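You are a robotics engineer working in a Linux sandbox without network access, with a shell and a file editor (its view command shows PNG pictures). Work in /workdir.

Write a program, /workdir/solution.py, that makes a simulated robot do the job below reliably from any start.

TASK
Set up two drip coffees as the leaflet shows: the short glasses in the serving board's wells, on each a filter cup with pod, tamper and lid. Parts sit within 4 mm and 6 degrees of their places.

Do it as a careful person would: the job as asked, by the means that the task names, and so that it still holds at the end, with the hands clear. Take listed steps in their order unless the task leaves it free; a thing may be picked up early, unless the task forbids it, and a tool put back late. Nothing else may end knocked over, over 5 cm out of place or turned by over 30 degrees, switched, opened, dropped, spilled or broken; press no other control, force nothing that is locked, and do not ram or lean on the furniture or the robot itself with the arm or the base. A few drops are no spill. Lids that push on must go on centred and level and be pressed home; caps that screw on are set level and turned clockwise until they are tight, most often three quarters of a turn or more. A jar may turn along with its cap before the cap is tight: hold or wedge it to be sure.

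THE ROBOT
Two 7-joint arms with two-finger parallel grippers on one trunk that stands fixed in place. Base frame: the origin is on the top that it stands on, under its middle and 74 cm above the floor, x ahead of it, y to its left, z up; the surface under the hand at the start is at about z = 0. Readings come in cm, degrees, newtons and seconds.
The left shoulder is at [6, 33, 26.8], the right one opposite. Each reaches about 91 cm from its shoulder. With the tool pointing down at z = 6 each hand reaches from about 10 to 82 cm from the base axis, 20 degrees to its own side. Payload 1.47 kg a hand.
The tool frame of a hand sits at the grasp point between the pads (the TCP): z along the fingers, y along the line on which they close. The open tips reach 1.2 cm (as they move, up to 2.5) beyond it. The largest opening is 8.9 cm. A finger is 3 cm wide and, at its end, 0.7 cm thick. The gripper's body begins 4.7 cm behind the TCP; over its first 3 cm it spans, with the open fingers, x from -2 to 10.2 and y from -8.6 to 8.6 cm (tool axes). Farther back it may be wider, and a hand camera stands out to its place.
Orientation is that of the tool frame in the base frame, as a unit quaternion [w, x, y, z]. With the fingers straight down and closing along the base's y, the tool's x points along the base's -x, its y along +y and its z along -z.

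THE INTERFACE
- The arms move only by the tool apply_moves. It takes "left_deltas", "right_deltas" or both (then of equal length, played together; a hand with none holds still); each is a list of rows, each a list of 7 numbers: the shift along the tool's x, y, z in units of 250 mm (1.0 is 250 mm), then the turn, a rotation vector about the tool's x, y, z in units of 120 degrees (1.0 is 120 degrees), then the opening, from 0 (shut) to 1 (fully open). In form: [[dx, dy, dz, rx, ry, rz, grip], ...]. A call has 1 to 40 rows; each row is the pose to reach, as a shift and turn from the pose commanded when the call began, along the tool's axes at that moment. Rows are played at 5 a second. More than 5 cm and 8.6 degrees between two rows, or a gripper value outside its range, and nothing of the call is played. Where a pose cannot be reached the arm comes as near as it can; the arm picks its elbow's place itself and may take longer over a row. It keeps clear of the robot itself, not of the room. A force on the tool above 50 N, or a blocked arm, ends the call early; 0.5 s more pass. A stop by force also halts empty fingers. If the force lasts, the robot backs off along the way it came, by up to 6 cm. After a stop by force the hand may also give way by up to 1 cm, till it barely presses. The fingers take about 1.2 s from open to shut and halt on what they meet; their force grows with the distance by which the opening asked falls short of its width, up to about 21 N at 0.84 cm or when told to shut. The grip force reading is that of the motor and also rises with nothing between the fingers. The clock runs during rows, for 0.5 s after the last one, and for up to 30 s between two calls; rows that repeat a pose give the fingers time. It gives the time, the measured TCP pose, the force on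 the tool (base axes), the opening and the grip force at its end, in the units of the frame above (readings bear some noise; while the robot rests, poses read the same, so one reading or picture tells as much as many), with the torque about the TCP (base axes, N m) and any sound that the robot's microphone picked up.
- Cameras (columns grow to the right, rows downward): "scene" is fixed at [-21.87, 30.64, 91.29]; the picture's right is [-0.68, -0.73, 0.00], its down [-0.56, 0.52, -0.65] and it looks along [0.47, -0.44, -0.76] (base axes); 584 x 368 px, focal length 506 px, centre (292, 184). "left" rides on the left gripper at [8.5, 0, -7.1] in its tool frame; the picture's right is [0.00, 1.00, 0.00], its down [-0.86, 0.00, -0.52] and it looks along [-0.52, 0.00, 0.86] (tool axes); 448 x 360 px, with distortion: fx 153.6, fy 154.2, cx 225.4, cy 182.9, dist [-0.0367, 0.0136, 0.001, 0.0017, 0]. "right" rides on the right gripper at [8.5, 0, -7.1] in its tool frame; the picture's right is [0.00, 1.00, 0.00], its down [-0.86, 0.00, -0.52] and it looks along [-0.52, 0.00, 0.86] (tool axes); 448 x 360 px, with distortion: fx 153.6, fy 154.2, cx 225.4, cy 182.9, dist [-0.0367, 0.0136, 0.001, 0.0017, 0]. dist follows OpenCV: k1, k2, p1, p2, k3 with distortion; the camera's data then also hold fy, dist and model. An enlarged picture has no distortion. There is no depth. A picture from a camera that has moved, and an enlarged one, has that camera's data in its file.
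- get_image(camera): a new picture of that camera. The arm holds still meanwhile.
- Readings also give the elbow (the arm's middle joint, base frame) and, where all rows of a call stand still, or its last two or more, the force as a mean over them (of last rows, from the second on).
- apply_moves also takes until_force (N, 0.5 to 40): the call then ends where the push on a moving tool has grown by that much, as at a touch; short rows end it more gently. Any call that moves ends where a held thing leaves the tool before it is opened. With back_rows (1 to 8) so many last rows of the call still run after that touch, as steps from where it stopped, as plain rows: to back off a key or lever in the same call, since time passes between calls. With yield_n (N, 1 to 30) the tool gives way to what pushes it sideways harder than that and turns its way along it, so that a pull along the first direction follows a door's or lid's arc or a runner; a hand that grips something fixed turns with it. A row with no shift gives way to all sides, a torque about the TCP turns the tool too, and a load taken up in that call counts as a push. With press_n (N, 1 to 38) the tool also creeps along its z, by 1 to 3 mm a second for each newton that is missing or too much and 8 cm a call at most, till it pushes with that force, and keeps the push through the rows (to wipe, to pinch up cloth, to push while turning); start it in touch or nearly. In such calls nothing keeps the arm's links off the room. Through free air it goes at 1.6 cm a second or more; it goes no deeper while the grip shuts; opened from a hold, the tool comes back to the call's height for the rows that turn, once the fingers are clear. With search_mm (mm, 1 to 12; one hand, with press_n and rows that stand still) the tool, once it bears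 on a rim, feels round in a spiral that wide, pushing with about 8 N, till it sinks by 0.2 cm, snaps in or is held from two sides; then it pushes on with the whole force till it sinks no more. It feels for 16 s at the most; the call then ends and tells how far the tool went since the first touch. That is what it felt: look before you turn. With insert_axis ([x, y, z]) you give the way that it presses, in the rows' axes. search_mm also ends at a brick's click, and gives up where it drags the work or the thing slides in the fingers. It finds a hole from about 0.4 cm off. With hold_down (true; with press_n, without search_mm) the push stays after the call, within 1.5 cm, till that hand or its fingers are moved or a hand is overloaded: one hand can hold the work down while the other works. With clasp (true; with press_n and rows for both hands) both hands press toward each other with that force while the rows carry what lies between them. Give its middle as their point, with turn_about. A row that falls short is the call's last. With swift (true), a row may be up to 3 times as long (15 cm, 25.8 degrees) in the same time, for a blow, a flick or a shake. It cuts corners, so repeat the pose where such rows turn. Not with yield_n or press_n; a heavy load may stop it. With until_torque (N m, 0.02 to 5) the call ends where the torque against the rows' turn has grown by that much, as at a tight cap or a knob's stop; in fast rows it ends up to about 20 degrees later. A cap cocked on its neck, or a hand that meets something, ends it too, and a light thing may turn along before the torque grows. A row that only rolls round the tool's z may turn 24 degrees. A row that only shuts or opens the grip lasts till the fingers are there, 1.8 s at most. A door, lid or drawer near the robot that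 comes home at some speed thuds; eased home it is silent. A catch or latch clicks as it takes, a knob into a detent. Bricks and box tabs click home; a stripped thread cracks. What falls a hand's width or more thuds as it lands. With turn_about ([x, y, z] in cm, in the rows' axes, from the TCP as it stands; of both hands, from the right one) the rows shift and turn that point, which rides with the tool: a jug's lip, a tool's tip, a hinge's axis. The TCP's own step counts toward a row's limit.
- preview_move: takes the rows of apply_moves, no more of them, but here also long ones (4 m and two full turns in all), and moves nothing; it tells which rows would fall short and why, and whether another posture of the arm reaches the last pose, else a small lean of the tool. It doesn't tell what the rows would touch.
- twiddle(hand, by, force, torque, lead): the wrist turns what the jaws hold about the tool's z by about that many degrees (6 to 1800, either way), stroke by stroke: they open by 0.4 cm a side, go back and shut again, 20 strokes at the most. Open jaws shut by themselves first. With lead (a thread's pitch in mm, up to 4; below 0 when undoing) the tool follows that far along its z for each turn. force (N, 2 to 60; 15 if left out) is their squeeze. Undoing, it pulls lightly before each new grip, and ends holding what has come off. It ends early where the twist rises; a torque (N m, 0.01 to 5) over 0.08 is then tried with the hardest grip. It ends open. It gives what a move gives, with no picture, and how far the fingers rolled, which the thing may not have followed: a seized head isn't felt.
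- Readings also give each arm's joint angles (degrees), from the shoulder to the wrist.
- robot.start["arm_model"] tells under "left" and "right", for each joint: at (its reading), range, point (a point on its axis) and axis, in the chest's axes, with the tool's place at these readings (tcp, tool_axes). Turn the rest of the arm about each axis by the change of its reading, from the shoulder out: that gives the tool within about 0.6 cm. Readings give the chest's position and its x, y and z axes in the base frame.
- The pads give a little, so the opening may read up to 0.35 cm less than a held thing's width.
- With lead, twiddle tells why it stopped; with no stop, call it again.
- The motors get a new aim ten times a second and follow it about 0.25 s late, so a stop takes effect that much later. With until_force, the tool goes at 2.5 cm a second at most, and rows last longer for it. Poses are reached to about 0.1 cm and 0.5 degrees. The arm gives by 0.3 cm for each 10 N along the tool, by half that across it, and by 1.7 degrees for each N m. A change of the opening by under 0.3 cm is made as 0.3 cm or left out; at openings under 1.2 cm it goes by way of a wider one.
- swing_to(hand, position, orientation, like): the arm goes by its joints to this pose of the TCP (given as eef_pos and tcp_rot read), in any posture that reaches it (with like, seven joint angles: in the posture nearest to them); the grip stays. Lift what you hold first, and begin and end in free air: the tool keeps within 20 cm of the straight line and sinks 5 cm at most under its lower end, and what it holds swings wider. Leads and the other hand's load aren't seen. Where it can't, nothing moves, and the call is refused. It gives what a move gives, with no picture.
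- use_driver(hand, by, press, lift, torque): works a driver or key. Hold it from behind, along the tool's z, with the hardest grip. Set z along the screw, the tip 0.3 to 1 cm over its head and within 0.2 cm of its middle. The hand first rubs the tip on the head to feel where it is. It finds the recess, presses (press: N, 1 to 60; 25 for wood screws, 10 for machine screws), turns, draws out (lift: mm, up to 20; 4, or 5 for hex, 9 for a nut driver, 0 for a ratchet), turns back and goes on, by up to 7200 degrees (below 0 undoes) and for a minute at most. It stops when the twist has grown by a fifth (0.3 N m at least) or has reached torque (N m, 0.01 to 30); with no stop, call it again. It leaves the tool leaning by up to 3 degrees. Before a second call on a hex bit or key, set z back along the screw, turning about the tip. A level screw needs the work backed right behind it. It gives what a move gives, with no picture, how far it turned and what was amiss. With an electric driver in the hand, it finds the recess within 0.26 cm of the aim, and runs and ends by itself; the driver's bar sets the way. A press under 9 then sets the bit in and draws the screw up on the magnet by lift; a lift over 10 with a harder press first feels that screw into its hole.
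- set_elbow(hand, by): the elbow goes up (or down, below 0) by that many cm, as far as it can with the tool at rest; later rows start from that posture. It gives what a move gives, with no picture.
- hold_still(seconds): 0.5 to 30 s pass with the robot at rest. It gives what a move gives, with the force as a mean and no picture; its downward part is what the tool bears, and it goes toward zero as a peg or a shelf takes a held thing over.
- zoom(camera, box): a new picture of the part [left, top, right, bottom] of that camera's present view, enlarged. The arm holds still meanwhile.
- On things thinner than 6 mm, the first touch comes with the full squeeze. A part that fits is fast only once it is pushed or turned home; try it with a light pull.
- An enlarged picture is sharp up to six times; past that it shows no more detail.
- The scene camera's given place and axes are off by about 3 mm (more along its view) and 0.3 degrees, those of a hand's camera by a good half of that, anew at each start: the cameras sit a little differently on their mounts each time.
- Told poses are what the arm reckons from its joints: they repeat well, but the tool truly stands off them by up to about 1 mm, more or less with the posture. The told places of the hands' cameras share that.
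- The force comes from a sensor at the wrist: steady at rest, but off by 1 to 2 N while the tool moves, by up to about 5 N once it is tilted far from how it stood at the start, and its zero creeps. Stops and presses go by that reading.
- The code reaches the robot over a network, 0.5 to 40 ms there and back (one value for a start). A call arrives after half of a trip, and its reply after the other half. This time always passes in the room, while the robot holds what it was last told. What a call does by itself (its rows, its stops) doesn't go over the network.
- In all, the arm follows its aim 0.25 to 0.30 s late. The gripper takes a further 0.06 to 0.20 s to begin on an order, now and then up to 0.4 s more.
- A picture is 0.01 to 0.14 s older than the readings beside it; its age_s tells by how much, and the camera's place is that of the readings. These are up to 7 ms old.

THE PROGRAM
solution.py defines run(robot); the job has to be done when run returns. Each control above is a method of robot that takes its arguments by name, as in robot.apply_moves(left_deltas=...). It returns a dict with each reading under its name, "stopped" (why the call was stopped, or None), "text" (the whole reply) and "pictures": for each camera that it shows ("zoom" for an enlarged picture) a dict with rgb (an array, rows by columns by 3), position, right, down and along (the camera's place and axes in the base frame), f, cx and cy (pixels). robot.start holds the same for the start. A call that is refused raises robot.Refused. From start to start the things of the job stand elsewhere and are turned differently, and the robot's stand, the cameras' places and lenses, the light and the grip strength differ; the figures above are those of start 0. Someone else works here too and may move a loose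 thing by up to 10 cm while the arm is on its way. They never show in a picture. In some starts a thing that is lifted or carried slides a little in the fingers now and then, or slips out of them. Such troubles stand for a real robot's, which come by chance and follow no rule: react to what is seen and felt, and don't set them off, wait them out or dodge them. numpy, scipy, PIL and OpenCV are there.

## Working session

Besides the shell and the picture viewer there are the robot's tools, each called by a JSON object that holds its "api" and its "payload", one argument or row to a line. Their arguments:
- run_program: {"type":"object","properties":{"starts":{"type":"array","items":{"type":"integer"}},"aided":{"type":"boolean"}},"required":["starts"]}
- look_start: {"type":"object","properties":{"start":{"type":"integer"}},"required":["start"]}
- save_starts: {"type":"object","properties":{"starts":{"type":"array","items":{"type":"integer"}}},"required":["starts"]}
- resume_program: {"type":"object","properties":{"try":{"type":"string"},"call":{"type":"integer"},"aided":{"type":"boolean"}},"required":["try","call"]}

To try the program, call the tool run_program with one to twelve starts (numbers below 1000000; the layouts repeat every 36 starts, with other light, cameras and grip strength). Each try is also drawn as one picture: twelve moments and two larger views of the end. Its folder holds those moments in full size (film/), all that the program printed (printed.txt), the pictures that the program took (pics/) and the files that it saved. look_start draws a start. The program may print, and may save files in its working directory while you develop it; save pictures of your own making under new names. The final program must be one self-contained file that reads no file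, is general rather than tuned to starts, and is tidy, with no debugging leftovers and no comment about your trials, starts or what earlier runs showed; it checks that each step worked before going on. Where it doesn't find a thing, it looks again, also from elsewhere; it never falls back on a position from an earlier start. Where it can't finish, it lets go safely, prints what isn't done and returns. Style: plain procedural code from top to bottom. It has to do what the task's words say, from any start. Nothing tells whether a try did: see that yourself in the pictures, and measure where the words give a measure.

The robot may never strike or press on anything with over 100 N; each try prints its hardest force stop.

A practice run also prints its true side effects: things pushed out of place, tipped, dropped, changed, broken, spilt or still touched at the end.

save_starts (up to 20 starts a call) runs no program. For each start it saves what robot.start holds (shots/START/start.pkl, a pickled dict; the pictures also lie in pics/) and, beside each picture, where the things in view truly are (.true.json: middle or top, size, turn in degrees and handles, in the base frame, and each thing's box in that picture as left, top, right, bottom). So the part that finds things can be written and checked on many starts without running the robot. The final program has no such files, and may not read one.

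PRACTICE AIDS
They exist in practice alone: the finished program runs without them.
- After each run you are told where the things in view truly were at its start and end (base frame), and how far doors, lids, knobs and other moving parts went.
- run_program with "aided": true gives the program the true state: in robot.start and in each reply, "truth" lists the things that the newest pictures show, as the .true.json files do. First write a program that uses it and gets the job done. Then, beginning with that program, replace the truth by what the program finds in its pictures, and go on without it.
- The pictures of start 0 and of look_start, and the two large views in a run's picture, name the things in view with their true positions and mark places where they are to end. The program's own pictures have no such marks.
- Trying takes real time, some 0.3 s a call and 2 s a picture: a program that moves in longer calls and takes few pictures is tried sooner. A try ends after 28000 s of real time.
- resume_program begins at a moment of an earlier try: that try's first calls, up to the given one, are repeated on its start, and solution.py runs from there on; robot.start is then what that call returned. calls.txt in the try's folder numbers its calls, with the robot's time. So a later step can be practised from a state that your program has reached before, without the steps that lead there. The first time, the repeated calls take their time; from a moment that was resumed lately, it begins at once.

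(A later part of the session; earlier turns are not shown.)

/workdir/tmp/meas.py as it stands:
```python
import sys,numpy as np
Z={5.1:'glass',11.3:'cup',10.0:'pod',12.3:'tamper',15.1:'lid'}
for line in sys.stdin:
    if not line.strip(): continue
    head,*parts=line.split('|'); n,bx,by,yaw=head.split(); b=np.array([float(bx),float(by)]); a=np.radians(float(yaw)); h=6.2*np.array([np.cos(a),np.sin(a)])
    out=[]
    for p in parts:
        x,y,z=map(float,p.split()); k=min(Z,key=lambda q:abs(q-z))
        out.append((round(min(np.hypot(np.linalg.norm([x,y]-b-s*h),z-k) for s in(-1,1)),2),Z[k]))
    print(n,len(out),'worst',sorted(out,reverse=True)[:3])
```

{"api": "run_program", "payload": {
  "starts": [120,121,122,123,124,125,126,127,128,129,130,131]
}}

```text
start 120: the program ran to its end; ended at 375 s after 285 calls; force stops 0; side effects: none; picture: runs/030_start120/film.png
truly, at the start (base frame, cm): serving board middle [24.5, -28.1, 1.2], turned 63.0 degrees; short glass middle [16.9, -5.9, 3.9], turned -98.0 degrees; filter cup middle [19.0, 10.4, 2.9], turned -74.0 degrees; coffee pod middle [29.5, 5.7, 0.8], turned -137.0 degrees; coffee tamper middle [47.6, 13.3, 1.5], turned -85.0 degrees; filter lid middle [47.3, -14.7, 1.5], turned 154.0 degrees; short glass middle [46.0, -57.7, 3.9], turned 63.0 degrees; filter cup middle [15.8, -57.5, 2.9], turned 30.0 degrees; coffee pod middle [37.3, -50.3, 0.8], turned 19.0 degrees; coffee tamper middle [45.1, -45.1, 1.5], turned 161.0 degrees; filter lid middle [43.3, -27.3, 1.5], turned 163.0 degrees; coffee leaflet middle [65.6, -33.3, 13.3], turned -88.0 degrees
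truly, at the end (base frame, cm): serving board middle [24.5, -28.1, 1.2], turned 63.0 degrees; short glass middle [27.4, -22.6, 5.1], turned -91.0 degrees; filter cup middle [27.5, -22.6, 11.3], turned -82.0 degrees; coffee pod middle [27.5, -22.6, 10.0], turned -149.0 degrees; coffee tamper middle [27.5, -22.6, 12.3], turned -130.0 degrees; filter lid middle [27.4, -22.6, 15.1], turned 140.0 degrees; short glass middle [21.7, -33.7, 5.1], turned -147.0 degrees; filter cup middle [21.8, -33.8, 11.3], turned 67.0 degrees; coffee pod middle [21.9, -33.7, 10.0], turned -94.0 degrees; coffee tamper middle [21.9, -33.6, 12.3], turned 49.0 degrees; filter lid middle [21.9, -33.8, 15.1], turned -100.0 degrees
All parts of both coffees are set in.

start 121: the program ran to its end; ended at 442 s after 331 calls; force stops 0; side effects: none; picture: runs/030_start121/film.png
truly, at the start (base frame, cm): serving board middle [20.2, -13.1, 1.2], turned -165.0 degrees; short glass middle [20.4, 2.9, 3.9], turned -173.0 degrees; filter cup middle [12.4, 16.1, 2.9], turned 111.0 degrees; coffee pod middle [30.0, 7.9, 0.8], turned 68.0 degrees; coffee tamper middle [36.0, 29.3, 1.5], turned 72.0 degrees; filter lid middle [42.0, -12.8, 1.5], turned -57.0 degrees; short glass middle [42.4, 5.5, 3.9], turned -9.0 degrees; filter cup middle [35.3, -27.8, 2.9], turned -6.0 degrees; coffee pod middle [34.5, -39.4, 0.8], turned -70.0 degrees; coffee tamper middle [18.8, -29.3, 1.5], turned -14.0 degrees; filter lid middle [43.1, 19.5, 1.5], turned -105.0 degrees; coffee leaflet middle [62.1, 10.1, 13.3], turned -75.0 degrees
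truly, at the end (base frame, cm): serving board middle [20.2, -13.1, 1.2], turned -165.0 degrees; short glass middle [26.2, -11.5, 5.1], turned 165.0 degrees; filter cup middle [14.2, -14.7, 11.3], turned -45.0 degrees; coffee pod middle [26.1, -11.5, 10.0], turned 49.0 degrees; coffee tamper middle [26.2, -11.4, 12.3], turned 12.0 degrees; filter lid middle [26.2, -11.5, 15.1], turned -72.0 degrees; short glass middle [14.4, -14.8, 5.1], turned -10.0 degrees; filter cup middle [26.1, -11.5, 11.3], turned -6.0 degrees; coffee pod middle [14.2, -14.7, 10.0], turned -130.0 degrees; coffee tamper middle [14.2, -14.7, 12.3], turned -104.0 degrees; filter lid middle [14.1, -14.8, 15.1], turned 113.0 degrees
All parts of both coffees are set in.

start 122: the program ran to its end; ended at 358 s after 270 calls; force stops 0; side effects: none; picture: runs/030_start122/film.png
truly, at the start (base frame, cm): serving board middle [44.2, -2.1, 1.2], turned 173.0 degrees; short glass middle [58.7, 13.6, 3.9], turned -100.0 degrees; filter cup middle [77.7, 3.3, 2.9], turned -175.0 degrees; coffee pod middle [73.1, -22.8, 0.8], turned -168.0 degrees; coffee tamper middle [61.7, 1.6, 1.5], turned 95.0 degrees; filter lid middle [41.9, -16.0, 1.5], turned 179.0 degrees; short glass middle [40.5, 10.8, 3.9], turned -59.0 degrees; filter cup middle [14.8, 16.3, 2.9], turned -175.0 degrees; coffee pod middle [29.2, -18.7, 0.8], turned -119.0 degrees; coffee tamper middle [49.9, 10.9, 1.5], turned 51.0 degrees; filter lid middle [26.9, 15.4, 1.5], turned 23.0 degrees; coffee leaflet middle [55.0, -39.2, 13.3], turned 164.0 degrees
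truly, at the end (base frame, cm): serving board middle [44.2, -2.1, 1.2], turned 173.0 degrees; short glass middle [50.3, -2.8, 5.1], turned -130.0 degrees; filter cup middle [38.2, -1.4, 11.3], turned 162.0 degrees; coffee pod middle [50.3, -2.6, 10.0], turned -132.0 degrees; coffee tamper middle [38.2, -1.4, 12.3], turned 73.0 degrees; filter lid middle [50.3, -2.8, 15.1], turned -167.0 degrees; short glass middle [38.0, -1.3, 5.1], turned -66.0 degrees; filter cup middle [50.3, -2.8, 11.3], turned -12.0 degrees; coffee pod middle [38.1, -1.3, 10.0], turned -69.0 degrees; coffee tamper middle [50.3, -2.7, 12.3], turned 45.0 degrees; filter lid middle [38.1, -1.4, 15.1], turned 16.0 degrees; coffee leaflet middle [55.0, -39.2, 13.3], turned 164.0 degrees
All parts of both coffees are set in.

start 123: the program ran to its end; ended at 648 s after 521 calls; force stops 0; side effects: none; picture: runs/030_start123/film.png
truly, at the start (base frame, cm): serving board middle [26.9, -10.5, 1.2], turned -178.0 degrees; short glass middle [40.7, -26.7, 3.9], turned -116.0 degrees; filter cup middle [23.1, 15.6, 2.9], turned -105.0 degrees; coffee pod middle [32.7, 19.3, 0.8], turned -77.0 degrees; coffee tamper middle [26.5, 5.3, 1.5], turned -69.0 degrees; filter lid middle [43.7, 4.3, 1.5], turned -50.0 degrees; short glass middle [58.9, -44.9, 3.9], turned -170.0 degrees; filter cup middle [25.0, -51.3, 2.9], turned 105.0 degrees; coffee pod middle [45.7, -42.8, 0.8], turned -2.0 degrees; coffee tamper middle [29.9, -33.0, 1.5], turned -57.0 degrees; filter lid middle [47.1, -9.1, 1.5], turned -124.0 degrees; coffee leaflet middle [64.7, -4.1, 13.3], turned -82.0 degrees
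truly, at the end (base frame, cm): serving board middle [26.9, -10.5, 1.2], turned -178.0 degrees; short glass middle [20.7, -10.7, 5.1], turned -127.0 degrees; filter cup middle [20.8, -10.8, 11.3], turned -95.0 degrees; coffee pod middle [33.3, -10.2, 10.0], turned -103.0 degrees; coffee tamper middle [20.7, -10.8, 12.3], turned -69.0 degrees; filter lid middle [20.7, -10.8, 15.1], turned -84.0 degrees; short glass middle [33.2, -10.3, 5.1], turned -134.0 degrees; filter cup middle [33.2, -10.2, 11.3], turned -169.0 degrees; coffee pod middle [20.6, -11.0, 10.0], turned 21.0 degrees; coffee tamper middle [33.2, -10.2, 12.3], turned -49.0 degrees; filter lid middle [33.2, -10.1, 15.1], turned -140.0 degrees
A cup has left the fingers short of its place and has to be found again.
The cup has been found, leaning by 103 degrees.
The cup has been found, leaning by 105 degrees.
A pod has left the fingers short of its place and has to be found again.
A lid has left the fingers short of its place and has to be found again.
All parts of both coffees are set in.

start 124: the program ran to its end; ended at 356 s after 272 calls; force stops 0; side effects: none; picture: runs/030_start124/film.png
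truly, at the start (base frame, cm): serving board middle [54.6, -3.2, 1.2], turned -5.0 degrees; short glass middle [57.3, 8.9, 3.9], turned 119.0 degrees; filter cup middle [46.0, -22.3, 2.9], turned 68.0 degrees; coffee pod middle [23.8, -9.3, 0.8], turned 122.0 degrees; coffee tamper middle [37.1, 6.2, 1.5], turned -83.0 degrees; filter lid middle [30.4, 18.6, 1.5], turned 87.0 degrees; short glass middle [73.4, -18.6, 3.9], turned -6.0 degrees; filter cup middle [85.2, -24.0, 2.9], turned 70.0 degrees; coffee pod middle [61.1, -17.3, 0.8], turned 120.0 degrees; coffee tamper middle [82.2, -0.1, 1.5], turned 176.0 degrees; filter lid middle [73.2, 10.2, 1.5], turned 58.0 degrees; coffee leaflet middle [59.8, 28.6, 13.3], turned 3.0 degrees
truly, at the end (base frame, cm): serving board middle [54.6, -3.2, 1.2], turned -5.0 degrees; short glass middle [60.8, -3.7, 5.1], turned 111.0 degrees; filter cup middle [60.8, -3.8, 11.3], turned 83.0 degrees; coffee pod middle [60.8, -3.7, 10.0], turned 98.0 degrees; coffee tamper middle [60.8, -3.8, 12.3], turned -105.0 degrees; filter lid middle [60.8, -3.9, 15.1], turned 50.0 degrees; short glass middle [48.4, -2.8, 5.1], turned 16.0 degrees; filter cup middle [48.4, -2.7, 11.3], turned 100.0 degrees; coffee pod middle [48.3, -2.7, 10.0], turned 128.0 degrees; coffee tamper middle [48.3, -2.7, 12.3], turned 171.0 degrees; filter lid middle [48.4, -2.7, 15.1], turned 36.0 degrees; coffee leaflet middle [59.8, 28.6, 13.3], turned 3.0 degrees
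All parts of both coffees are set in.

start 125: the program ran to its end; ended at 384 s after 297 calls; force stops 0; side effects: none; picture: runs/030_start125/film.png
truly, at the start (base frame, cm): serving board middle [28.8, -14.8, 1.2], turned -88.0 degrees; short glass middle [13.4, -6.4, 3.9], turned -172.0 degrees; filter cup middle [28.7, 11.7, 2.9], turned -86.0 degrees; coffee pod middle [49.5, 11.2, 0.8], turned -25.0 degrees; coffee tamper middle [11.3, 2.8, 1.5], turned -132.0 degrees; filter lid middle [44.1, 1.5, 1.5], turned -120.0 degrees; short glass middle [11.4, -16.0, 3.9], turned 162.0 degrees; coffee pod middle [44.1, -23.6, 0.8], turned 173.0 degrees; coffee tamper middle [30.5, -35.6, 1.5], turned 132.0 degrees; filter lid middle [41.8, -33.8, 1.5], turned 74.0 degrees; coffee leaflet middle [63.5, -18.8, 13.3], turned -92.0 degrees
truly, at the end (base frame, cm): serving board middle [28.8, -14.8, 1.2], turned -88.0 degrees; short glass middle [28.5, -8.5, 5.1], turned -160.0 degrees; filter cup middle [29.0, -21.0, 11.3], turned -108.0 degrees; coffee pod middle [28.5, -8.4, 10.0], turned -23.0 degrees; filter lid middle [29.1, -21.1, 15.1], turned -150.0 degrees; short glass middle [29.1, -20.9, 5.1], turned 117.0 degrees; filter cup middle [28.5, -8.4, 11.3], turned 175.0 degrees; coffee pod middle [28.9, -21.0, 10.0], turned 157.0 degrees; coffee tamper middle [28.6, -8.4, 12.3], turned -175.0 degrees; filter lid middle [28.6, -8.4, 15.1], turned 119.0 degrees
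All parts of both coffees are set in.

start 126: the program ran to its end; ended at 336 s after 268 calls; force stops 0; side effects: none; picture: runs/030_start126/film.png
truly, at the start (base frame, cm): serving board middle [33.3, -20.2, 1.2], turned -51.0 degrees; short glass middle [26.1, -31.7, 3.9], turned -100.0 degrees; filter cup middle [15.9, -8.8, 2.9], turned 44.0 degrees; coffee tamper middle [30.5, 11.5, 1.5], turned -74.0 degrees; filter lid middle [36.5, -3.5, 1.5], turned 50.0 degrees; short glass middle [45.6, -9.6, 3.9], turned -166.0 degrees; filter cup middle [29.6, -43.3, 2.9], turned -46.0 degrees; coffee pod middle [45.9, -51.9, 0.8], turned 127.0 degrees; coffee tamper middle [50.5, -35.5, 1.5], turned -4.0 degrees; filter lid middle [58.8, -26.0, 1.5], turned -38.0 degrees; coffee leaflet middle [65.2, -5.1, 13.3], turned -45.0 degrees
truly, at the end (base frame, cm): serving board middle [33.3, -20.2, 1.2], turned -51.0 degrees; short glass middle [29.4, -15.3, 5.1], turned -93.0 degrees; filter cup middle [29.5, -15.2, 11.3], turned 14.0 degrees; coffee tamper middle [29.5, -15.2, 12.3], turned -97.0 degrees; filter lid middle [37.3, -25.0, 15.1], turned 13.0 degrees; short glass middle [37.3, -25.0, 5.1], turned 179.0 degrees; filter cup middle [37.3, -25.0, 11.3], turned -9.0 degrees; coffee pod middle [29.6, -15.2, 10.0], turned -170.0 degrees; coffee tamper middle [37.3, -25.0, 12.3], turned 11.0 degrees; filter lid middle [29.5, -15.2, 15.1], turned -9.0 degrees
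All parts of both coffees are set in.

start 127: the program ran to its end; ended at 412 s after 307 calls; force stops 0; side effects: none; picture: runs/030_start127/film.png
truly, at the start (base frame, cm): serving board middle [45.2, 19.8, 1.2], turned -75.0 degrees; short glass middle [82.3, 5.5, 3.9], turned -84.0 degrees; filter cup middle [68.6, 33.9, 2.9], turned 89.0 degrees; coffee pod middle [61.2, 5.4, 0.8], turned -120.0 degrees; coffee tamper middle [86.1, -7.8, 1.5], turned 141.0 degrees; filter lid middle [63.1, -4.8, 1.5], turned 18.0 degrees; short glass middle [31.6, 5.7, 3.9], turned 70.0 degrees; filter cup middle [17.1, 8.8, 2.9], turned -115.0 degrees; coffee pod middle [25.7, -4.1, 0.8], turned -180.0 degrees; coffee tamper middle [35.6, -5.5, 1.5], turned -111.0 degrees; filter lid middle [51.1, -8.8, 1.5], turned -167.0 degrees; coffee leaflet middle [70.6, -27.3, 13.3], turned -173.0 degrees
truly, at the end (base frame, cm): serving board middle [45.2, 19.8, 1.2], turned -75.0 degrees; short glass middle [43.6, 25.9, 5.1], turned 164.0 degrees; filter cup middle [43.7, 25.8, 11.3], turned 73.0 degrees; coffee pod middle [43.7, 25.9, 10.0], turned -113.0 degrees; filter lid middle [43.7, 25.8, 15.1], turned 31.0 degrees; short glass middle [46.8, 13.8, 5.1], turned 92.0 degrees; filter cup middle [46.9, 13.8, 11.3], turned -145.0 degrees; coffee pod middle [46.8, 13.9, 10.0], turned -139.0 degrees; coffee tamper middle [46.9, 13.8, 12.3], turned -83.0 degrees; filter lid middle [46.9, 13.9, 15.1], turned -149.0 degrees
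A pod has left the fingers short of its place and has to be found again.
All parts of both coffees are set in.

start 128: the program ran to its end; ended at 368 s after 296 calls; force stops 0; side effects: none; picture: runs/030_start128/film.png
truly, at the start (base frame, cm): serving board middle [33.9, -36.8, 1.2], turned 46.0 degrees; short glass middle [21.6, 6.0, 3.9], turned -62.0 degrees; filter cup middle [19.4, -14.8, 2.9], turned -107.0 degrees; coffee pod middle [45.4, -22.1, 0.8], turned 3.0 degrees; coffee tamper middle [24.9, -4.9, 1.5], turned -158.0 degrees; filter lid middle [39.1, 6.3, 1.5], turned 161.0 degrees; short glass middle [54.8, -28.3, 3.9], turned 134.0 degrees; filter cup middle [50.2, -57.0, 2.9], turned -93.0 degrees; coffee pod middle [52.5, -17.2, 0.8], turned -94.0 degrees; coffee tamper middle [68.5, -24.7, 1.5], turned 70.0 degrees; filter lid middle [35.7, -10.5, 1.5], turned 123.0 degrees; coffee leaflet middle [70.1, -1.2, 13.3], turned -32.0 degrees
truly, at the end (base frame, cm): serving board middle [33.9, -36.8, 1.2], turned 46.0 degrees; short glass middle [38.2, -32.3, 5.1], turned -129.0 degrees; filter cup middle [29.8, -41.3, 11.3], turned -173.0 degrees; coffee pod middle [29.6, -41.2, 10.0], turned -49.0 degrees; coffee tamper middle [29.7, -41.2, 12.3], turned 149.0 degrees; filter lid middle [38.3, -32.2, 15.1], turned 109.0 degrees; short glass middle [29.7, -41.3, 5.1], turned 150.0 degrees; filter cup middle [38.4, -32.3, 11.3], turned -63.0 degrees; coffee pod middle [38.4, -32.2, 10.0], turned -117.0 degrees; filter lid middle [29.7, -41.3, 15.1], turned 86.0 degrees
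A glass has left the fingers short of its place and has to be found again.
All parts of both coffees are set in.

start 129: the program ran to its end; ended at 418 s after 342 calls; force stops 0; side effects: none; picture: runs/030_start129/film.png
truly, at the start (base frame, cm): serving board middle [33.4, -17.1, 1.2], turned -78.0 degrees; short glass middle [21.6, 14.6, 3.9], turned 128.0 degrees; filter cup middle [15.4, -7.4, 2.9], turned 8.0 degrees; coffee pod middle [36.0, 1.9, 0.8], turned -68.0 degrees; coffee tamper middle [48.8, -16.3, 1.5], turned -137.0 degrees; filter lid middle [43.6, 6.1, 1.5], turned 9.0 degrees; short glass middle [41.5, -34.5, 3.9], turned -78.0 degrees; filter cup middle [40.7, -47.8, 2.9], turned 106.0 degrees; coffee pod middle [22.0, -35.3, 0.8], turned 151.0 degrees; coffee tamper middle [52.7, -31.4, 1.5], turned -157.0 degrees; filter lid middle [45.0, -5.8, 1.5], turned -113.0 degrees; coffee leaflet middle [65.5, -15.4, 13.3], turned -80.0 degrees
truly, at the end (base frame, cm): serving board middle [33.4, -17.1, 1.2], turned -78.0 degrees; short glass middle [34.7, -23.1, 5.1], turned 75.0 degrees; filter cup middle [32.2, -11.1, 11.3], turned 23.0 degrees; coffee pod middle [32.0, -11.1, 10.0], turned -78.0 degrees; coffee tamper middle [32.1, -11.1, 12.3], turned -144.0 degrees; filter lid middle [34.8, -23.2, 15.1], turned 8.0 degrees; short glass middle [32.1, -11.1, 5.1], turned -40.0 degrees; filter cup middle [34.8, -23.2, 11.3], turned -129.0 degrees; coffee tamper middle [35.0, -23.2, 12.3], turned -93.0 degrees; filter lid middle [32.2, -11.2, 15.1], turned -128.0 degrees
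A cup has left the fingers short of its place and has to be found again.
All parts of both coffees are set in.

start 130: the program ran to its end; ended at 333 s after 273 calls; force stops 0; side effects: none; picture: runs/030_start130/film.png
truly, at the start (base frame, cm): serving board middle [45.4, 22.9, 1.2], turned -149.0 degrees; short glass middle [47.6, 50.4, 3.9], turned -162.0 degrees; filter cup middle [80.1, 46.4, 2.9], turned 53.0 degrees; coffee pod middle [71.1, 23.1, 0.8], turned -23.0 degrees; coffee tamper middle [59.1, 34.6, 1.5], turned 163.0 degrees; filter lid middle [52.5, 10.3, 1.5], turned -9.0 degrees; short glass middle [17.8, 20.1, 3.9], turned 97.0 degrees; filter cup middle [5.4, 18.1, 2.9], turned -144.0 degrees; coffee pod middle [36.1, 4.7, 0.8], turned -84.0 degrees; coffee tamper middle [26.8, 11.2, 1.5], turned -108.0 degrees; filter lid middle [33.8, 41.0, 1.5], turned -44.0 degrees; coffee leaflet middle [65.9, -3.4, 13.3], turned -155.0 degrees
truly, at the end (base frame, cm): serving board middle [45.5, 22.9, 1.2], turned -149.0 degrees; short glass middle [40.1, 19.7, 5.1], turned 154.0 degrees; filter cup middle [40.1, 19.8, 11.3], turned 24.0 degrees; coffee pod middle [40.0, 20.0, 10.0], turned -39.0 degrees; coffee tamper middle [50.8, 26.1, 12.3], turned 156.0 degrees; filter lid middle [50.8, 26.0, 15.1], turned -1.0 degrees; short glass middle [50.8, 26.0, 5.1], turned 127.0 degrees; filter cup middle [50.7, 26.0, 11.3], turned -107.0 degrees; coffee pod middle [50.8, 26.1, 10.0], turned -48.0 degrees; coffee tamper middle [40.1, 20.0, 12.3], turned -85.0 degrees; filter lid middle [40.0, 19.9, 15.1], turned -82.0 degrees
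All parts of both coffees are set in.

start 131: the program ran to its end; ended at 420 s after 340 calls; force stops 0; side effects: none; picture: runs/030_start131/film.png
truly, at the start (base frame, cm): serving board middle [50.5, 1.5, 1.2], turned -6.0 degrees; short glass middle [26.9, -0.1, 3.9], turned 135.0 degrees; filter cup middle [14.8, -9.8, 2.9], turned -156.0 degrees; coffee pod middle [47.7, 15.7, 0.8], turned 101.0 degrees; coffee tamper middle [44.7, -21.2, 1.5], turned 133.0 degrees; filter lid middle [71.8, 7.0, 1.5], turned -12.0 degrees; short glass middle [55.1, -19.7, 3.9], turned 179.0 degrees; filter cup middle [83.3, -24.6, 2.9], turned 40.0 degrees; coffee pod middle [66.1, -22.6, 0.8], turned -19.0 degrees; coffee tamper middle [71.6, 16.5, 1.5], turned -58.0 degrees; filter lid middle [72.6, -7.1, 1.5], turned -156.0 degrees; coffee leaflet middle [43.1, 33.2, 13.3], turned -6.0 degrees
truly, at the end (base frame, cm): serving board middle [50.5, 1.5, 1.2], turned -6.0 degrees; short glass middle [56.6, 0.8, 5.1], turned 175.0 degrees; filter cup middle [44.3, 2.0, 11.3], turned -118.0 degrees; coffee pod middle [44.3, 2.1, 10.0], turned 97.0 degrees; coffee tamper middle [44.4, 2.1, 12.3], turned 155.0 degrees; filter lid middle [56.8, 0.7, 15.1], turned -21.0 degrees; short glass middle [44.3, 2.1, 5.1], turned -174.0 degrees; filter cup middle [56.7, 0.7, 11.3], turned 83.0 degrees; coffee pod middle [56.5, 0.8, 10.0], turned 25.0 degrees; coffee tamper middle [56.7, 0.7, 12.3], turned -73.0 degrees; filter lid middle [44.5, 2.0, 15.1], turned -80.0 degrees; coffee leaflet middle [43.1, 33.2, 13.3], turned -6.0 degrees
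A glass has left the fingers short of its place and has to be found again.
A cup has left the fingers short of its place and has to be found again.
A cup has left the fingers short of its place and has to be found again.
All parts of both coffees are set in.
```

```bash
cd /workdir && python3 tmp/meas.py <<'E' | sed 's/np.float64//g'
120 24.5 -28.1 63|27.4 -22.6 5.1|27.5 -22.6 11.3|27.5 -22.6 10|27.5 -22.6 12.3|27.4 -22.6 15.1|21.7 -33.7 5.1|21.8 -33.8 11.3|21.9 -33.7 10|21.9 -33.6 12.3|21.9 -33.8 15.1
121 20.2 -13.1 -165|26.2 -11.5 5.1|14.2 -14.7 11.3|26.1 -11.5 10|26.2 -11.4 12.3|26.2 -11.5 15.1|14.4 -14.8 5.1|26.1 -11.5 11.3|14.2 -14.7 10|14.2 -14.7 12.3|14.1 -14.8 15.1
122 44.2 -2.1 173|50.3 -2.8 5.1|38.2 -1.4 11.3|50.3 -2.6 10|38.2 -1.4 12.3|50.3 -2.8 15.1|38 -1.3 5.1|50.3 -2.8 11.3|38.1 -1.3 10|50.3 -2.7 12.3|38.1 -1.4 15.1
123 26.9 -10.5 -178|20.7 -10.7 5.1|20.8 -10.8 11.3|33.3 -10.2 10|20.7 -10.8 12.3|20.7 -10.8 15.1|33.2 -10.3 5.1|33.2 -10.2 11.3|20.6 -11 10|33.2 -10.2 12.3|33.2 -10.1 15.1
124 54.6 -3.2 -5|60.8 -3.7 5.1|60.8 -3.8 11.3|60.8 -3.7 10|60.8 -3.8 12.3|60.8 -3.9 15.1|48.4 -2.8 5.1|48.4 -2.7 11.3|48.3 -2.7 10|48.3 -2.7 12.3|48.4 -2.7 15.1
125 28.8 -14.8 -88|28.5 -8.5 5.1|29 -21 11.3|28.5 -8.4 10|29.1 -21.1 15.1|29.1 -20.9 5.1|28.5 -8.4 11.3|28.9 -21 10|28.6 -8.4 12.3|28.6 -8.4 15.1
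126 33.3 -20.2 -51|29.4 -15.3 5.1|29.5 -15.2 11.3|29.5 -15.2 12.3|37.3 -25 15.1|37.3 -25 5.1|37.3 -25 11.3|29.6 -15.2 10|37.3 -25 12.3|29.5 -15.2 15.1
127 45.2 19.8 -75|43.6 25.9 5.1|43.7 25.8 11.3|43.7 25.9 10|43.7 25.8 15.1|46.8 13.8 5.1|46.9 13.8 11.3|46.8 13.9 10|46.9 13.8 12.3|46.9 13.9 15.1
128 33.9 -36.8 46|38.2 -32.3 5.1|29.8 -41.3 11.3|29.6 -41.2 10|29.7 -41.2 12.3|38.3 -32.2 15.1|29.7 -41.3 5.1|38.4 -32.3 11.3|38.4 -32.2 10|29.7 -41.3 15.1
129 33.4 -17.1 -78|34.7 -23.1 5.1|32.2 -11.1 11.3|32 -11.1 10|32.1 -11.1 12.3|34.8 -23.2 15.1|32.1 -11.1 5.1|34.8 -23.2 11.3|35 -23.2 12.3|32.2 -11.2 15.1
130 45.5 22.9 -149|40.1 19.7 5.1|40.1 19.8 11.3|40 20 10|50.8 26.1 12.3|50.8 26 15.1|50.8 26 5.1|50.7 26 11.3|50.8 26.1 10|40.1 20 12.3|40 19.9 15.1
131 50.5 1.5 -6|56.6 .8 5.1|44.3 2 11.3|44.3 2.1 10|44.4 2.1 12.3|56.8 .7 15.1|44.3 2.1 5.1|56.7 .7 11.3|56.5 .8 10|56.7 .7 12.3|44.5 2 15.1
E
```

```text
120 10 worst [((0.28), 'lid'), ((0.23), 'pod'), ((0.22), 'tamper')]
121 10 worst [((0.21), 'glass'), ((0.15), 'lid'), ((0.1), 'tamper')]
122 10 worst [((0.26), 'pod'), ((0.16), 'tamper'), ((0.16), 'tamper')]
123 10 worst [((0.3), 'pod'), ((0.22), 'pod'), ((0.21), 'lid')]
124 10 worst [((0.16), 'lid'), ((0.14), 'glass'), ((0.13), 'tamper')]
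125 9 worst [((0.22), 'pod'), ((0.22), 'cup'), ((0.2), 'tamper')]
126 9 worst [((0.27), 'pod'), ((0.21), 'tamper'), ((0.21), 'lid')]
127 9 worst [((0.15), 'pod'), ((0.13), 'lid'), ((0.11), 'lid')]
128 9 worst [((0.24), 'pod'), ((0.21), 'cup'), ((0.2), 'cup')]
129 9 worst [((0.31), 'tamper'), ((0.19), 'lid'), ((0.13), 'pod')]
130 10 worst [((0.35), 'pod'), ((0.31), 'tamper'), ((0.27), 'lid')]
131 10 worst [((0.22), 'lid'), ((0.2), 'lid'), ((0.17), 'pod')]
```

View /workdir/runs/030_start123/film.png

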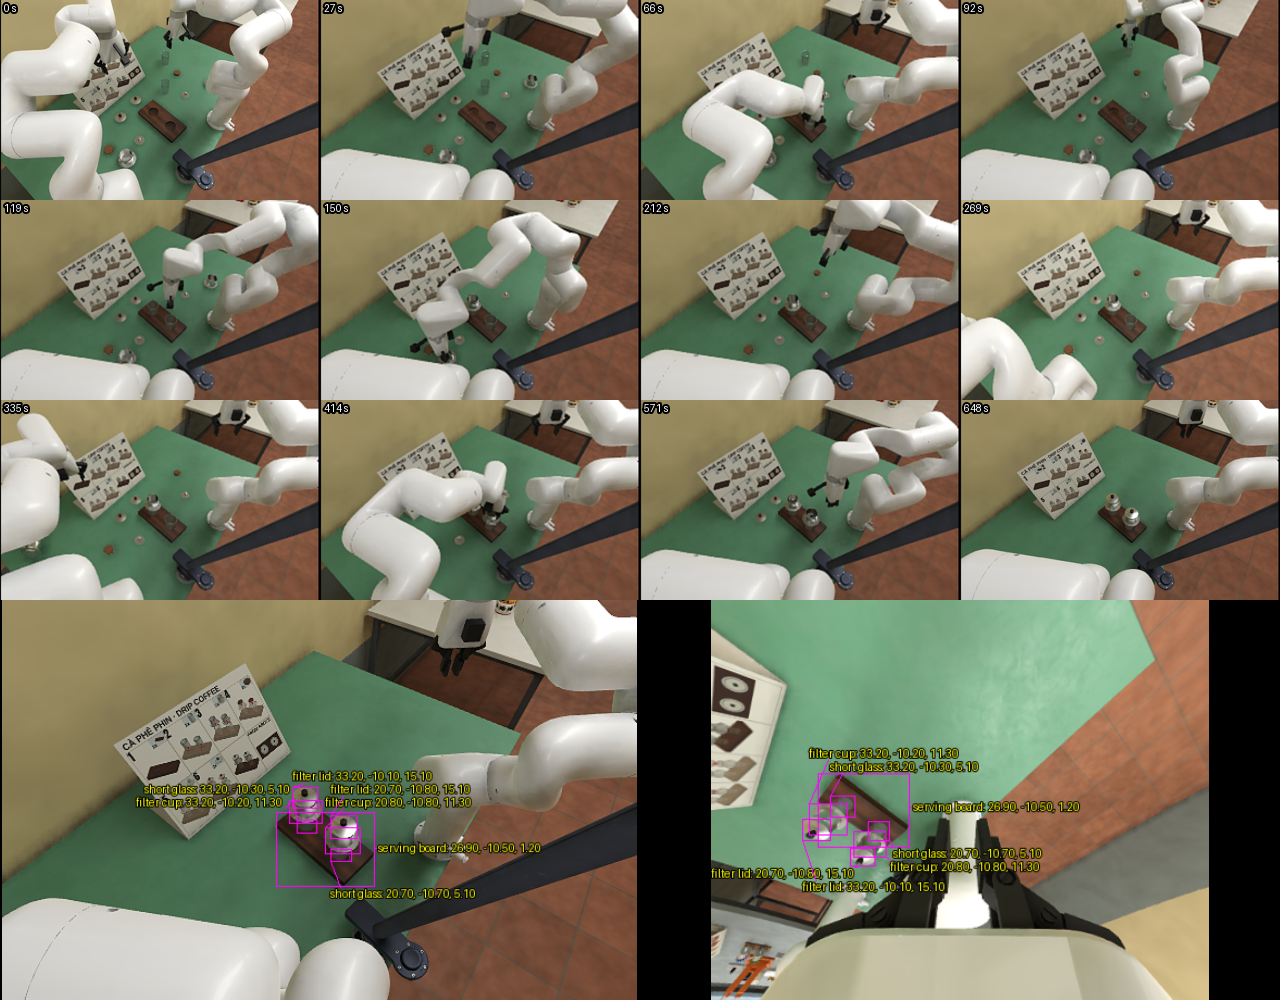

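{"api": "run_program", "payload": {
  "starts": [132,133,134,135,136,137,138,139,140,141,142,143]
}}

```text
start 132: the program ran to its end; ended at 315 s after 249 calls; force stops 0; side effects: none; picture: runs/031_start132/film.png
truly, at the start (base frame, cm): serving board middle [38.3, -17.7, 1.2], turned -34.0 degrees; short glass middle [28.4, 7.9, 3.9], turned -82.0 degrees; filter cup middle [19.2, -7.9, 2.9], turned -58.0 degrees; coffee pod middle [12.2, 6.4, 0.8], turned -84.0 degrees; coffee tamper middle [23.8, -22.5, 1.5], turned 8.0 degrees; filter lid middle [42.1, 0.1, 1.5], turned 39.0 degrees; short glass middle [37.7, -38.6, 3.9], turned 44.0 degrees; filter cup middle [32.6, -53.6, 2.9], turned -11.0 degrees; coffee pod middle [74.6, -29.1, 0.8], turned -122.0 degrees; coffee tamper middle [67.6, -26.0, 1.5], turned -45.0 degrees; filter lid middle [52.8, -11.4, 1.5], turned 161.0 degrees; coffee leaflet middle [59.8, 7.2, 13.3], turned -37.0 degrees
truly, at the end (base frame, cm): serving board middle [38.3, -17.7, 1.2], turned -34.0 degrees; short glass middle [33.2, -14.1, 5.1], turned -97.0 degrees; filter cup middle [33.2, -14.3, 11.3], turned -42.0 degrees; filter lid middle [33.2, -14.3, 15.1], turned 24.0 degrees; short glass middle [43.5, -21.2, 5.1], turned 66.0 degrees; filter cup middle [43.5, -21.2, 11.3], turned 57.0 degrees; coffee pod middle [43.4, -21.0, 10.0], turned -103.0 degrees; coffee tamper middle [43.5, -21.1, 12.3], turned -36.0 degrees; filter lid middle [43.5, -21.2, 15.1], turned 153.0 degrees
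All parts of both coffees are set in.

start 133: the program ran to its end; ended at 337 s after 272 calls; force stops 0; side effects: none; picture: runs/031_start133/film.png
truly, at the start (base frame, cm): serving board middle [30.5, 6.0, 1.2], turned 109.0 degrees; short glass middle [35.9, 47.1, 3.9], turned 132.0 degrees; filter cup middle [41.6, 31.1, 2.9], turned 171.0 degrees; coffee pod middle [25.2, 23.3, 0.8], turned -172.0 degrees; coffee tamper middle [47.1, 2.7, 1.5], turned -116.0 degrees; filter lid middle [42.5, 19.7, 1.5], turned 98.0 degrees; short glass middle [15.2, -1.8, 3.9], turned 110.0 degrees; filter cup middle [19.0, -27.7, 2.9], turned 31.0 degrees; coffee pod middle [51.6, -20.3, 0.8], turned 138.0 degrees; coffee tamper middle [28.3, -21.7, 1.5], turned -15.0 degrees; filter lid middle [37.9, -15.7, 1.5], turned 33.0 degrees; coffee leaflet middle [64.4, 11.3, 13.3], turned -85.0 degrees
truly, at the end (base frame, cm): serving board middle [30.5, 6.0, 1.2], turned 109.0 degrees; short glass middle [32.5, 0.2, 5.1], turned 57.0 degrees; filter cup middle [32.6, 0.2, 11.3], turned 119.0 degrees; coffee pod middle [28.3, 11.8, 10.0], turned 164.0 degrees; coffee tamper middle [28.4, 11.9, 12.3], turned -124.0 degrees; filter lid middle [28.5, 11.8, 15.1], turned 75.0 degrees; short glass middle [28.5, 11.9, 5.1], turned 110.0 degrees; filter cup middle [28.5, 11.8, 11.3], turned 53.0 degrees; coffee pod middle [32.5, 0.3, 10.0], turned 174.0 degrees; coffee tamper middle [32.6, 0.2, 12.3], turned 0.0 degrees; filter lid middle [32.5, 0.2, 15.1], turned 56.0 degrees
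All parts of both coffees are set in.

start 134: the program ran to its end; ended at 399 s after 314 calls; force stops 0; side effects: none; picture: runs/031_start134/film.png
truly, at the start (base frame, cm): serving board middle [33.7, -3.8, 1.2], turned 102.0 degrees; short glass middle [36.5, 33.2, 3.9], turned 98.0 degrees; filter cup middle [28.2, 18.5, 2.9], turned -33.0 degrees; coffee pod middle [43.4, 17.4, 0.8], turned 106.0 degrees; coffee tamper middle [9.6, 20.5, 1.5], turned 128.0 degrees; filter lid middle [44.4, 5.1, 1.5], turned 94.0 degrees; short glass middle [18.6, -25.6, 3.9], turned 152.0 degrees; filter cup middle [37.2, -24.7, 2.9], turned -36.0 degrees; coffee pod middle [47.4, -12.7, 0.8], turned 103.0 degrees; coffee tamper middle [53.3, -22.8, 1.5], turned 151.0 degrees; filter lid middle [17.4, -3.6, 1.5], turned 54.0 degrees; coffee leaflet middle [61.8, 7.2, 13.3], turned -81.0 degrees
truly, at the end (base frame, cm): serving board middle [33.7, -3.8, 1.2], turned 102.0 degrees; short glass middle [32.5, 2.3, 5.1], turned 47.0 degrees; filter cup middle [35.0, -9.8, 11.3], turned -64.0 degrees; coffee pod middle [32.4, 2.5, 10.0], turned 96.0 degrees; filter lid middle [35.0, -9.7, 15.1], turned 79.0 degrees; short glass middle [34.9, -9.9, 5.1], turned 160.0 degrees; filter cup middle [32.5, 2.4, 11.3], turned 1.0 degrees; coffee pod middle [35.1, -9.8, 10.0], turned 84.0 degrees; coffee tamper middle [32.4, 2.4, 12.3], turned -172.0 degrees; filter lid middle [32.5, 2.3, 15.1], turned 39.0 degrees
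All parts of both coffees are set in.

start 135: the program ran to its end; ended at 337 s after 277 calls; force stops 0; side effects: none; picture: runs/031_start135/film.png
truly, at the start (base frame, cm): serving board middle [35.3, -23.1, 1.2], turned -65.0 degrees; short glass middle [29.3, -37.3, 3.9], turned -145.0 degrees; filter cup middle [12.5, -6.7, 2.9], turned 124.0 degrees; coffee pod middle [15.1, 6.9, 0.8], turned 98.0 degrees; coffee tamper middle [30.5, -5.1, 1.5], turned -66.0 degrees; filter lid middle [50.1, -39.1, 1.5], turned -161.0 degrees; short glass middle [47.4, -14.1, 3.9], turned -42.0 degrees; filter cup middle [29.7, -54.7, 2.9], turned 116.0 degrees; coffee pod middle [40.2, -49.9, 0.8], turned 90.0 degrees; coffee tamper middle [65.4, -28.6, 1.5], turned 72.0 degrees; filter lid middle [60.9, -50.1, 1.5], turned 49.0 degrees; coffee leaflet middle [59.7, 2.1, 13.3], turned -56.0 degrees
truly, at the end (base frame, cm): serving board middle [35.3, -23.1, 1.2], turned -65.0 degrees; short glass middle [32.8, -17.5, 5.1], turned -107.0 degrees; filter cup middle [32.7, -17.5, 11.3], turned 131.0 degrees; coffee pod middle [32.7, -17.5, 10.0], turned 56.0 degrees; coffee tamper middle [32.9, -17.5, 12.3], turned -89.0 degrees; filter lid middle [37.9, -28.7, 15.1], turned -146.0 degrees; short glass middle [37.9, -28.8, 5.1], turned -56.0 degrees; filter cup middle [37.9, -28.7, 11.3], turned 168.0 degrees; coffee pod middle [37.8, -28.6, 10.0], turned 120.0 degrees; coffee tamper middle [37.9, -28.8, 12.3], turned 71.0 degrees; filter lid middle [32.7, -17.5, 15.1], turned 94.0 degrees
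All parts of both coffees are set in.

start 136: the program ran to its end; ended at 377 s after 295 calls; force stops 0; side effects: none; picture: runs/031_start136/film.png
truly, at the start (base frame, cm): serving board middle [28.6, -13.9, 1.2], turned -81.0 degrees; short glass middle [13.7, -5.9, 3.9], turned 130.0 degrees; filter cup middle [36.3, 18.1, 2.9], turned -8.0 degrees; coffee pod middle [32.7, 8.2, 0.8], turned 6.0 degrees; coffee tamper middle [21.9, 3.6, 1.5], turned -107.0 degrees; filter lid middle [41.1, -3.9, 1.5], turned -134.0 degrees; short glass middle [21.4, -36.0, 3.9], turned -94.0 degrees; coffee pod middle [46.7, -30.8, 0.8], turned 61.0 degrees; coffee tamper middle [16.9, -21.4, 1.5], turned -12.0 degrees; filter lid middle [43.2, -20.7, 1.5], turned -11.0 degrees; coffee leaflet middle [62.5, -9.6, 13.3], turned -82.0 degrees
truly, at the end (base frame, cm): serving board middle [28.6, -13.9, 1.2], turned -81.0 degrees; short glass middle [29.5, -19.9, 5.1], turned 138.0 degrees; filter cup middle [29.5, -20.0, 11.3], turned -38.0 degrees; coffee pod middle [29.5, -20.0, 10.0], turned -21.0 degrees; filter lid middle [29.4, -20.1, 15.1], turned -156.0 degrees; filter cup middle [27.6, -7.8, 11.3], turned 123.0 degrees; coffee pod middle [27.6, -8.0, 10.0], turned 132.0 degrees; filter lid middle [27.6, -7.8, 15.1], turned -15.0 degrees
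A lid has left the fingers short of its place and has to be found again.
All parts of both coffees are set in.

start 137: the program ran to its end; ended at 358 s after 282 calls; force stops 0; side effects: none; picture: runs/031_start137/film.png
truly, at the start (base frame, cm): serving board middle [53.2, -3.8, 1.2], turned -180.0 degrees; short glass middle [66.6, -22.6, 3.9], turned 105.0 degrees; filter cup middle [79.8, 7.0, 2.9], turned 139.0 degrees; coffee pod middle [49.2, 13.3, 0.8], turned -139.0 degrees; coffee tamper middle [57.5, -20.1, 1.5], turned -148.0 degrees; filter lid middle [72.1, -6.8, 1.5], turned -85.0 degrees; short glass middle [67.6, 7.4, 3.9], turned 172.0 degrees; filter cup middle [20.2, 0.2, 2.9], turned 20.0 degrees; coffee pod middle [19.3, -10.9, 0.8], turned -119.0 degrees; coffee tamper middle [30.2, 0.4, 1.5], turned -174.0 degrees; filter lid middle [38.8, -15.8, 1.5], turned 50.0 degrees; coffee leaflet middle [56.0, -39.8, 13.3], turned 166.0 degrees
truly, at the end (base frame, cm): serving board middle [53.2, -3.8, 1.2], turned -180.0 degrees; short glass middle [47.0, -3.8, 5.1], turned 136.0 degrees; filter cup middle [47.1, -3.8, 11.3], turned 116.0 degrees; coffee pod middle [59.4, -3.8, 10.0], turned -160.0 degrees; coffee tamper middle [59.4, -3.7, 12.3], turned -133.0 degrees; filter lid middle [47.1, -3.9, 15.1], turned -70.0 degrees; short glass middle [59.4, -3.7, 5.1], turned 158.0 degrees; filter cup middle [59.5, -3.8, 11.3], turned 42.0 degrees; coffee pod middle [46.9, -4.0, 10.0], turned -92.0 degrees; coffee tamper middle [47.3, -3.8, 12.3], turned -166.0 degrees; filter lid middle [59.4, -3.7, 15.1], turned 65.0 degrees; coffee leaflet middle [56.0, -39.8, 13.3], turned 166.0 degrees
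All parts of both coffees are set in.

start 138: the program ran to its end; ended at 400 s after 304 calls; force stops 0; side effects: none; picture: runs/031_start138/film.png
truly, at the start (base frame, cm): serving board middle [46.2, -14.8, 1.2], turned -73.0 degrees; short glass middle [28.4, -2.2, 3.9], turned -27.0 degrees; filter cup middle [13.0, -5.3, 2.9], turned -71.0 degrees; coffee pod middle [32.1, 16.0, 0.8], turned 176.0 degrees; coffee tamper middle [47.2, 5.3, 1.5], turned 2.0 degrees; filter lid middle [23.2, 19.5, 1.5], turned 172.0 degrees; short glass middle [67.3, -22.2, 3.9], turned -66.0 degrees; filter cup middle [82.1, -24.7, 2.9], turned -157.0 degrees; coffee pod middle [66.6, -5.8, 0.8], turned -179.0 degrees; coffee tamper middle [81.0, -7.1, 1.5], turned -55.0 degrees; filter lid middle [65.2, 6.3, 1.5], turned 168.0 degrees; coffee leaflet middle [58.7, 28.4, 13.3], turned -3.0 degrees
truly, at the end (base frame, cm): serving board middle [46.2, -14.8, 1.2], turned -73.0 degrees; short glass middle [47.9, -20.7, 5.1], turned -20.0 degrees; filter cup middle [47.9, -20.8, 11.3], turned -71.0 degrees; coffee pod middle [44.5, -8.8, 10.0], turned 128.0 degrees; coffee tamper middle [48.0, -20.9, 12.3], turned -28.0 degrees; filter lid middle [48.0, -20.9, 15.1], turned 112.0 degrees; short glass middle [44.4, -8.9, 5.1], turned -44.0 degrees; filter cup middle [44.4, -8.9, 11.3], turned -123.0 degrees; coffee pod middle [48.0, -21.0, 10.0], turned 172.0 degrees; coffee tamper middle [44.5, -8.8, 12.3], turned -44.0 degrees; filter lid middle [44.4, -8.9, 15.1], turned 145.0 degrees; coffee leaflet middle [58.7, 28.4, 13.3], turned -3.0 degrees
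A tamper has left the fingers short of its place and has to be found again.
All parts of both coffees are set in.

start 139: the program ran to its end; ended at 404 s after 325 calls; force stops 0; side effects: none; picture: runs/031_start139/film.png
truly, at the start (base frame, cm): serving board middle [60.9, 14.2, 1.2], turned -160.0 degrees; short glass middle [79.1, 0.8, 3.9], turned -128.0 degrees; filter cup middle [64.2, 43.3, 2.9], turned 134.0 degrees; coffee pod middle [57.2, 31.3, 0.8], turned 94.0 degrees; coffee tamper middle [90.8, 17.1, 1.5], turned -176.0 degrees; filter lid middle [62.7, -0.4, 1.5], turned -93.0 degrees; short glass middle [39.1, 11.9, 3.9], turned -136.0 degrees; filter cup middle [26.9, 15.2, 2.9], turned -169.0 degrees; coffee pod middle [42.1, 37.8, 0.8], turned 76.0 degrees; coffee tamper middle [28.2, -5.6, 1.5], turned 4.0 degrees; filter lid middle [48.8, 27.4, 1.5], turned -165.0 degrees; coffee leaflet middle [67.4, -19.3, 13.3], turned -171.0 degrees
truly, at the end (base frame, cm): serving board middle [60.9, 14.2, 1.2], turned -160.0 degrees; short glass middle [66.8, 16.3, 5.1], turned -91.0 degrees; filter cup middle [66.8, 16.3, 11.3], turned 59.0 degrees; coffee pod middle [66.9, 16.2, 10.0], turned 32.0 degrees; coffee tamper middle [66.7, 16.2, 12.3], turned 154.0 degrees; filter lid middle [66.9, 16.3, 15.1], turned 74.0 degrees; short glass middle [55.1, 12.1, 5.1], turned -143.0 degrees; filter cup middle [55.2, 12.1, 11.3], turned 172.0 degrees; coffee pod middle [55.1, 12.1, 10.0], turned 26.0 degrees; coffee tamper middle [55.2, 12.3, 12.3], turned 131.0 degrees; filter lid middle [55.2, 12.2, 15.1], turned -176.0 degrees
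A lid has left the fingers short of its place and has to be found again.
All parts of both coffees are set in.

start 140: the program ran to its end; ended at 371 s after 289 calls; force stops 0; side effects: none; picture: runs/031_start140/film.png
truly, at the start (base frame, cm): serving board middle [32.3, -12.2, 1.2], turned -90.0 degrees; short glass middle [40.6, 10.8, 3.9], turned 17.0 degrees; filter cup middle [21.3, 12.6, 2.9], turned -123.0 degrees; coffee pod middle [14.0, -22.3, 0.8], turned 17.0 degrees; coffee tamper middle [15.5, -3.2, 1.5], turned -165.0 degrees; filter lid middle [45.0, 1.5, 1.5], turned 66.0 degrees; short glass middle [32.5, -31.7, 3.9], turned -123.0 degrees; filter cup middle [18.7, -48.7, 2.9], turned -141.0 degrees; coffee pod middle [38.6, -42.1, 0.8], turned 19.0 degrees; coffee tamper middle [30.3, -53.3, 1.5], turned -172.0 degrees; filter lid middle [45.4, -9.3, 1.5], turned -85.0 degrees; coffee leaflet middle [63.4, -29.2, 13.3], turned -83.0 degrees
truly, at the end (base frame, cm): serving board middle [32.3, -12.2, 1.2], turned -90.0 degrees; short glass middle [32.3, -6.0, 5.1], turned 9.0 degrees; filter cup middle [32.3, -6.1, 11.3], turned -141.0 degrees; coffee tamper middle [32.3, -18.4, 12.3], turned -175.0 degrees; filter lid middle [32.3, -6.0, 15.1], turned 66.0 degrees; short glass middle [32.3, -18.4, 5.1], turned -93.0 degrees; filter cup middle [32.3, -18.4, 11.3], turned 99.0 degrees; coffee pod middle [32.4, -6.0, 10.0], turned 77.0 degrees; coffee tamper middle [32.3, -6.0, 12.3], turned -90.0 degrees; filter lid middle [32.3, -18.5, 15.1], turned -77.0 degrees
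All parts of both coffees are set in.

start 141: the program ran to its end; ended at 357 s after 283 calls; force stops 0; side effects: none; picture: runs/031_start141/film.png
truly, at the start (base frame, cm): serving board middle [31.2, -23.1, 1.2], turned 109.0 degrees; short glass middle [19.3, -29.8, 3.9], turned -22.0 degrees; filter cup middle [38.3, 5.8, 2.9], turned -94.0 degrees; coffee pod middle [50.3, -30.4, 0.8], turned -160.0 degrees; coffee tamper middle [15.4, -16.5, 1.5], turned 59.0 degrees; filter lid middle [24.5, -4.6, 1.5], turned -87.0 degrees; short glass middle [32.3, -44.9, 3.9], turned -87.0 degrees; filter cup middle [54.9, -52.0, 2.9], turned 29.0 degrees; coffee pod middle [5.9, -50.5, 0.8], turned -90.0 degrees; coffee tamper middle [18.8, -44.2, 1.5], turned -150.0 degrees; filter lid middle [45.1, -15.8, 1.5], turned 100.0 degrees; coffee leaflet middle [63.3, -17.4, 13.3], turned -78.0 degrees
truly, at the end (base frame, cm): serving board middle [31.2, -23.1, 1.2], turned 109.0 degrees; short glass middle [33.2, -29.1, 5.1], turned -29.0 degrees; filter cup middle [29.2, -17.4, 11.3], turned -120.0 degrees; coffee pod middle [33.3, -29.1, 10.0], turned -120.0 degrees; filter lid middle [29.2, -17.4, 15.1], turned -121.0 degrees; short glass middle [29.2, -17.3, 5.1], turned -35.0 degrees; filter cup middle [33.2, -29.0, 11.3], turned 59.0 degrees; filter lid middle [33.2, -29.1, 15.1], turned 85.0 degrees
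All parts of both coffees are set in.

start 142: the program ran to its end; ended at 383 s after 308 calls; force stops 0; side effects: none; picture: runs/031_start142/film.png
truly, at the start (base frame, cm): serving board middle [28.2, -15.2, 1.2], turned -54.0 degrees; short glass middle [9.8, 1.3, 3.9], turned -68.0 degrees; filter cup middle [17.2, 14.2, 2.9], turned -91.0 degrees; coffee pod middle [19.3, 4.8, 0.8], turned -35.0 degrees; coffee tamper middle [41.8, 12.4, 1.5], turned 23.0 degrees; filter lid middle [46.8, 0.9, 1.5], turned 88.0 degrees; short glass middle [52.1, -33.6, 3.9], turned 43.0 degrees; filter cup middle [21.7, -38.9, 2.9], turned 8.0 degrees; coffee pod middle [41.8, -39.3, 0.8], turned -80.0 degrees; coffee tamper middle [48.4, -12.7, 1.5], turned -29.0 degrees; filter lid middle [33.3, -35.3, 1.5], turned 88.0 degrees; coffee leaflet middle [67.6, -15.3, 13.3], turned -77.0 degrees
truly, at the end (base frame, cm): serving board middle [28.3, -15.2, 1.2], turned -54.0 degrees; short glass middle [31.9, -20.3, 5.1], turned -56.0 degrees; filter cup middle [24.5, -10.2, 11.3], turned -105.0 degrees; coffee tamper middle [24.6, -10.3, 12.3], turned -14.0 degrees; filter lid middle [24.5, -10.2, 15.1], turned 58.0 degrees; short glass middle [24.5, -10.2, 5.1], turned 99.0 degrees; filter cup middle [31.9, -20.4, 11.3], turned 23.0 degrees; coffee pod middle [31.8, -20.4, 10.0], turned -5.0 degrees; coffee tamper middle [32.0, -20.3, 12.3], turned -52.0 degrees; filter lid middle [31.9, -20.4, 15.1], turned 140.0 degrees
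All parts of both coffees are set in.

start 143: the program ran to its end; ended at 372 s after 290 calls; force stops 0; side effects: none; picture: runs/031_start143/film.png
truly, at the start (base frame, cm): serving board middle [33.3, -22.5, 1.2], turned -64.0 degrees; short glass middle [18.6, 4.8, 3.9], turned 37.0 degrees; filter cup middle [3.1, -20.7, 2.9], turned 12.0 degrees; coffee pod middle [21.7, -34.2, 0.8], turned 58.0 degrees; coffee tamper middle [31.8, 2.1, 1.5], turned -123.0 degrees; filter lid middle [43.0, -11.2, 1.5], turned -72.0 degrees; short glass middle [39.8, -42.1, 3.9], turned -112.0 degrees; filter cup middle [40.3, -55.5, 2.9], turned -90.0 degrees; coffee pod middle [50.2, -50.2, 0.8], turned 17.0 degrees; coffee tamper middle [53.9, -37.7, 1.5], turned -52.0 degrees; filter lid middle [48.9, -19.3, 1.5], turned 28.0 degrees; coffee leaflet middle [63.0, -6.7, 13.3], turned -61.0 degrees
truly, at the end (base frame, cm): serving board middle [33.3, -22.5, 1.2], turned -64.0 degrees; short glass middle [30.5, -17.0, 5.1], turned 37.0 degrees; filter cup middle [30.5, -16.8, 11.3], turned -69.0 degrees; coffee pod middle [30.4, -16.9, 10.0], turned 122.0 degrees; coffee tamper middle [36.1, -28.1, 12.3], turned -168.0 degrees; filter lid middle [36.1, -28.2, 15.1], turned -94.0 degrees; short glass middle [36.1, -28.1, 5.1], turned -90.0 degrees; filter cup middle [36.2, -28.1, 11.3], turned -52.0 degrees; coffee pod middle [36.0, -28.0, 10.0], turned 51.0 degrees; coffee tamper middle [30.4, -16.9, 12.3], turned -14.0 degrees; filter lid middle [30.5, -16.8, 15.1], turned 13.0 degrees
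All parts of both coffees are set in.
```

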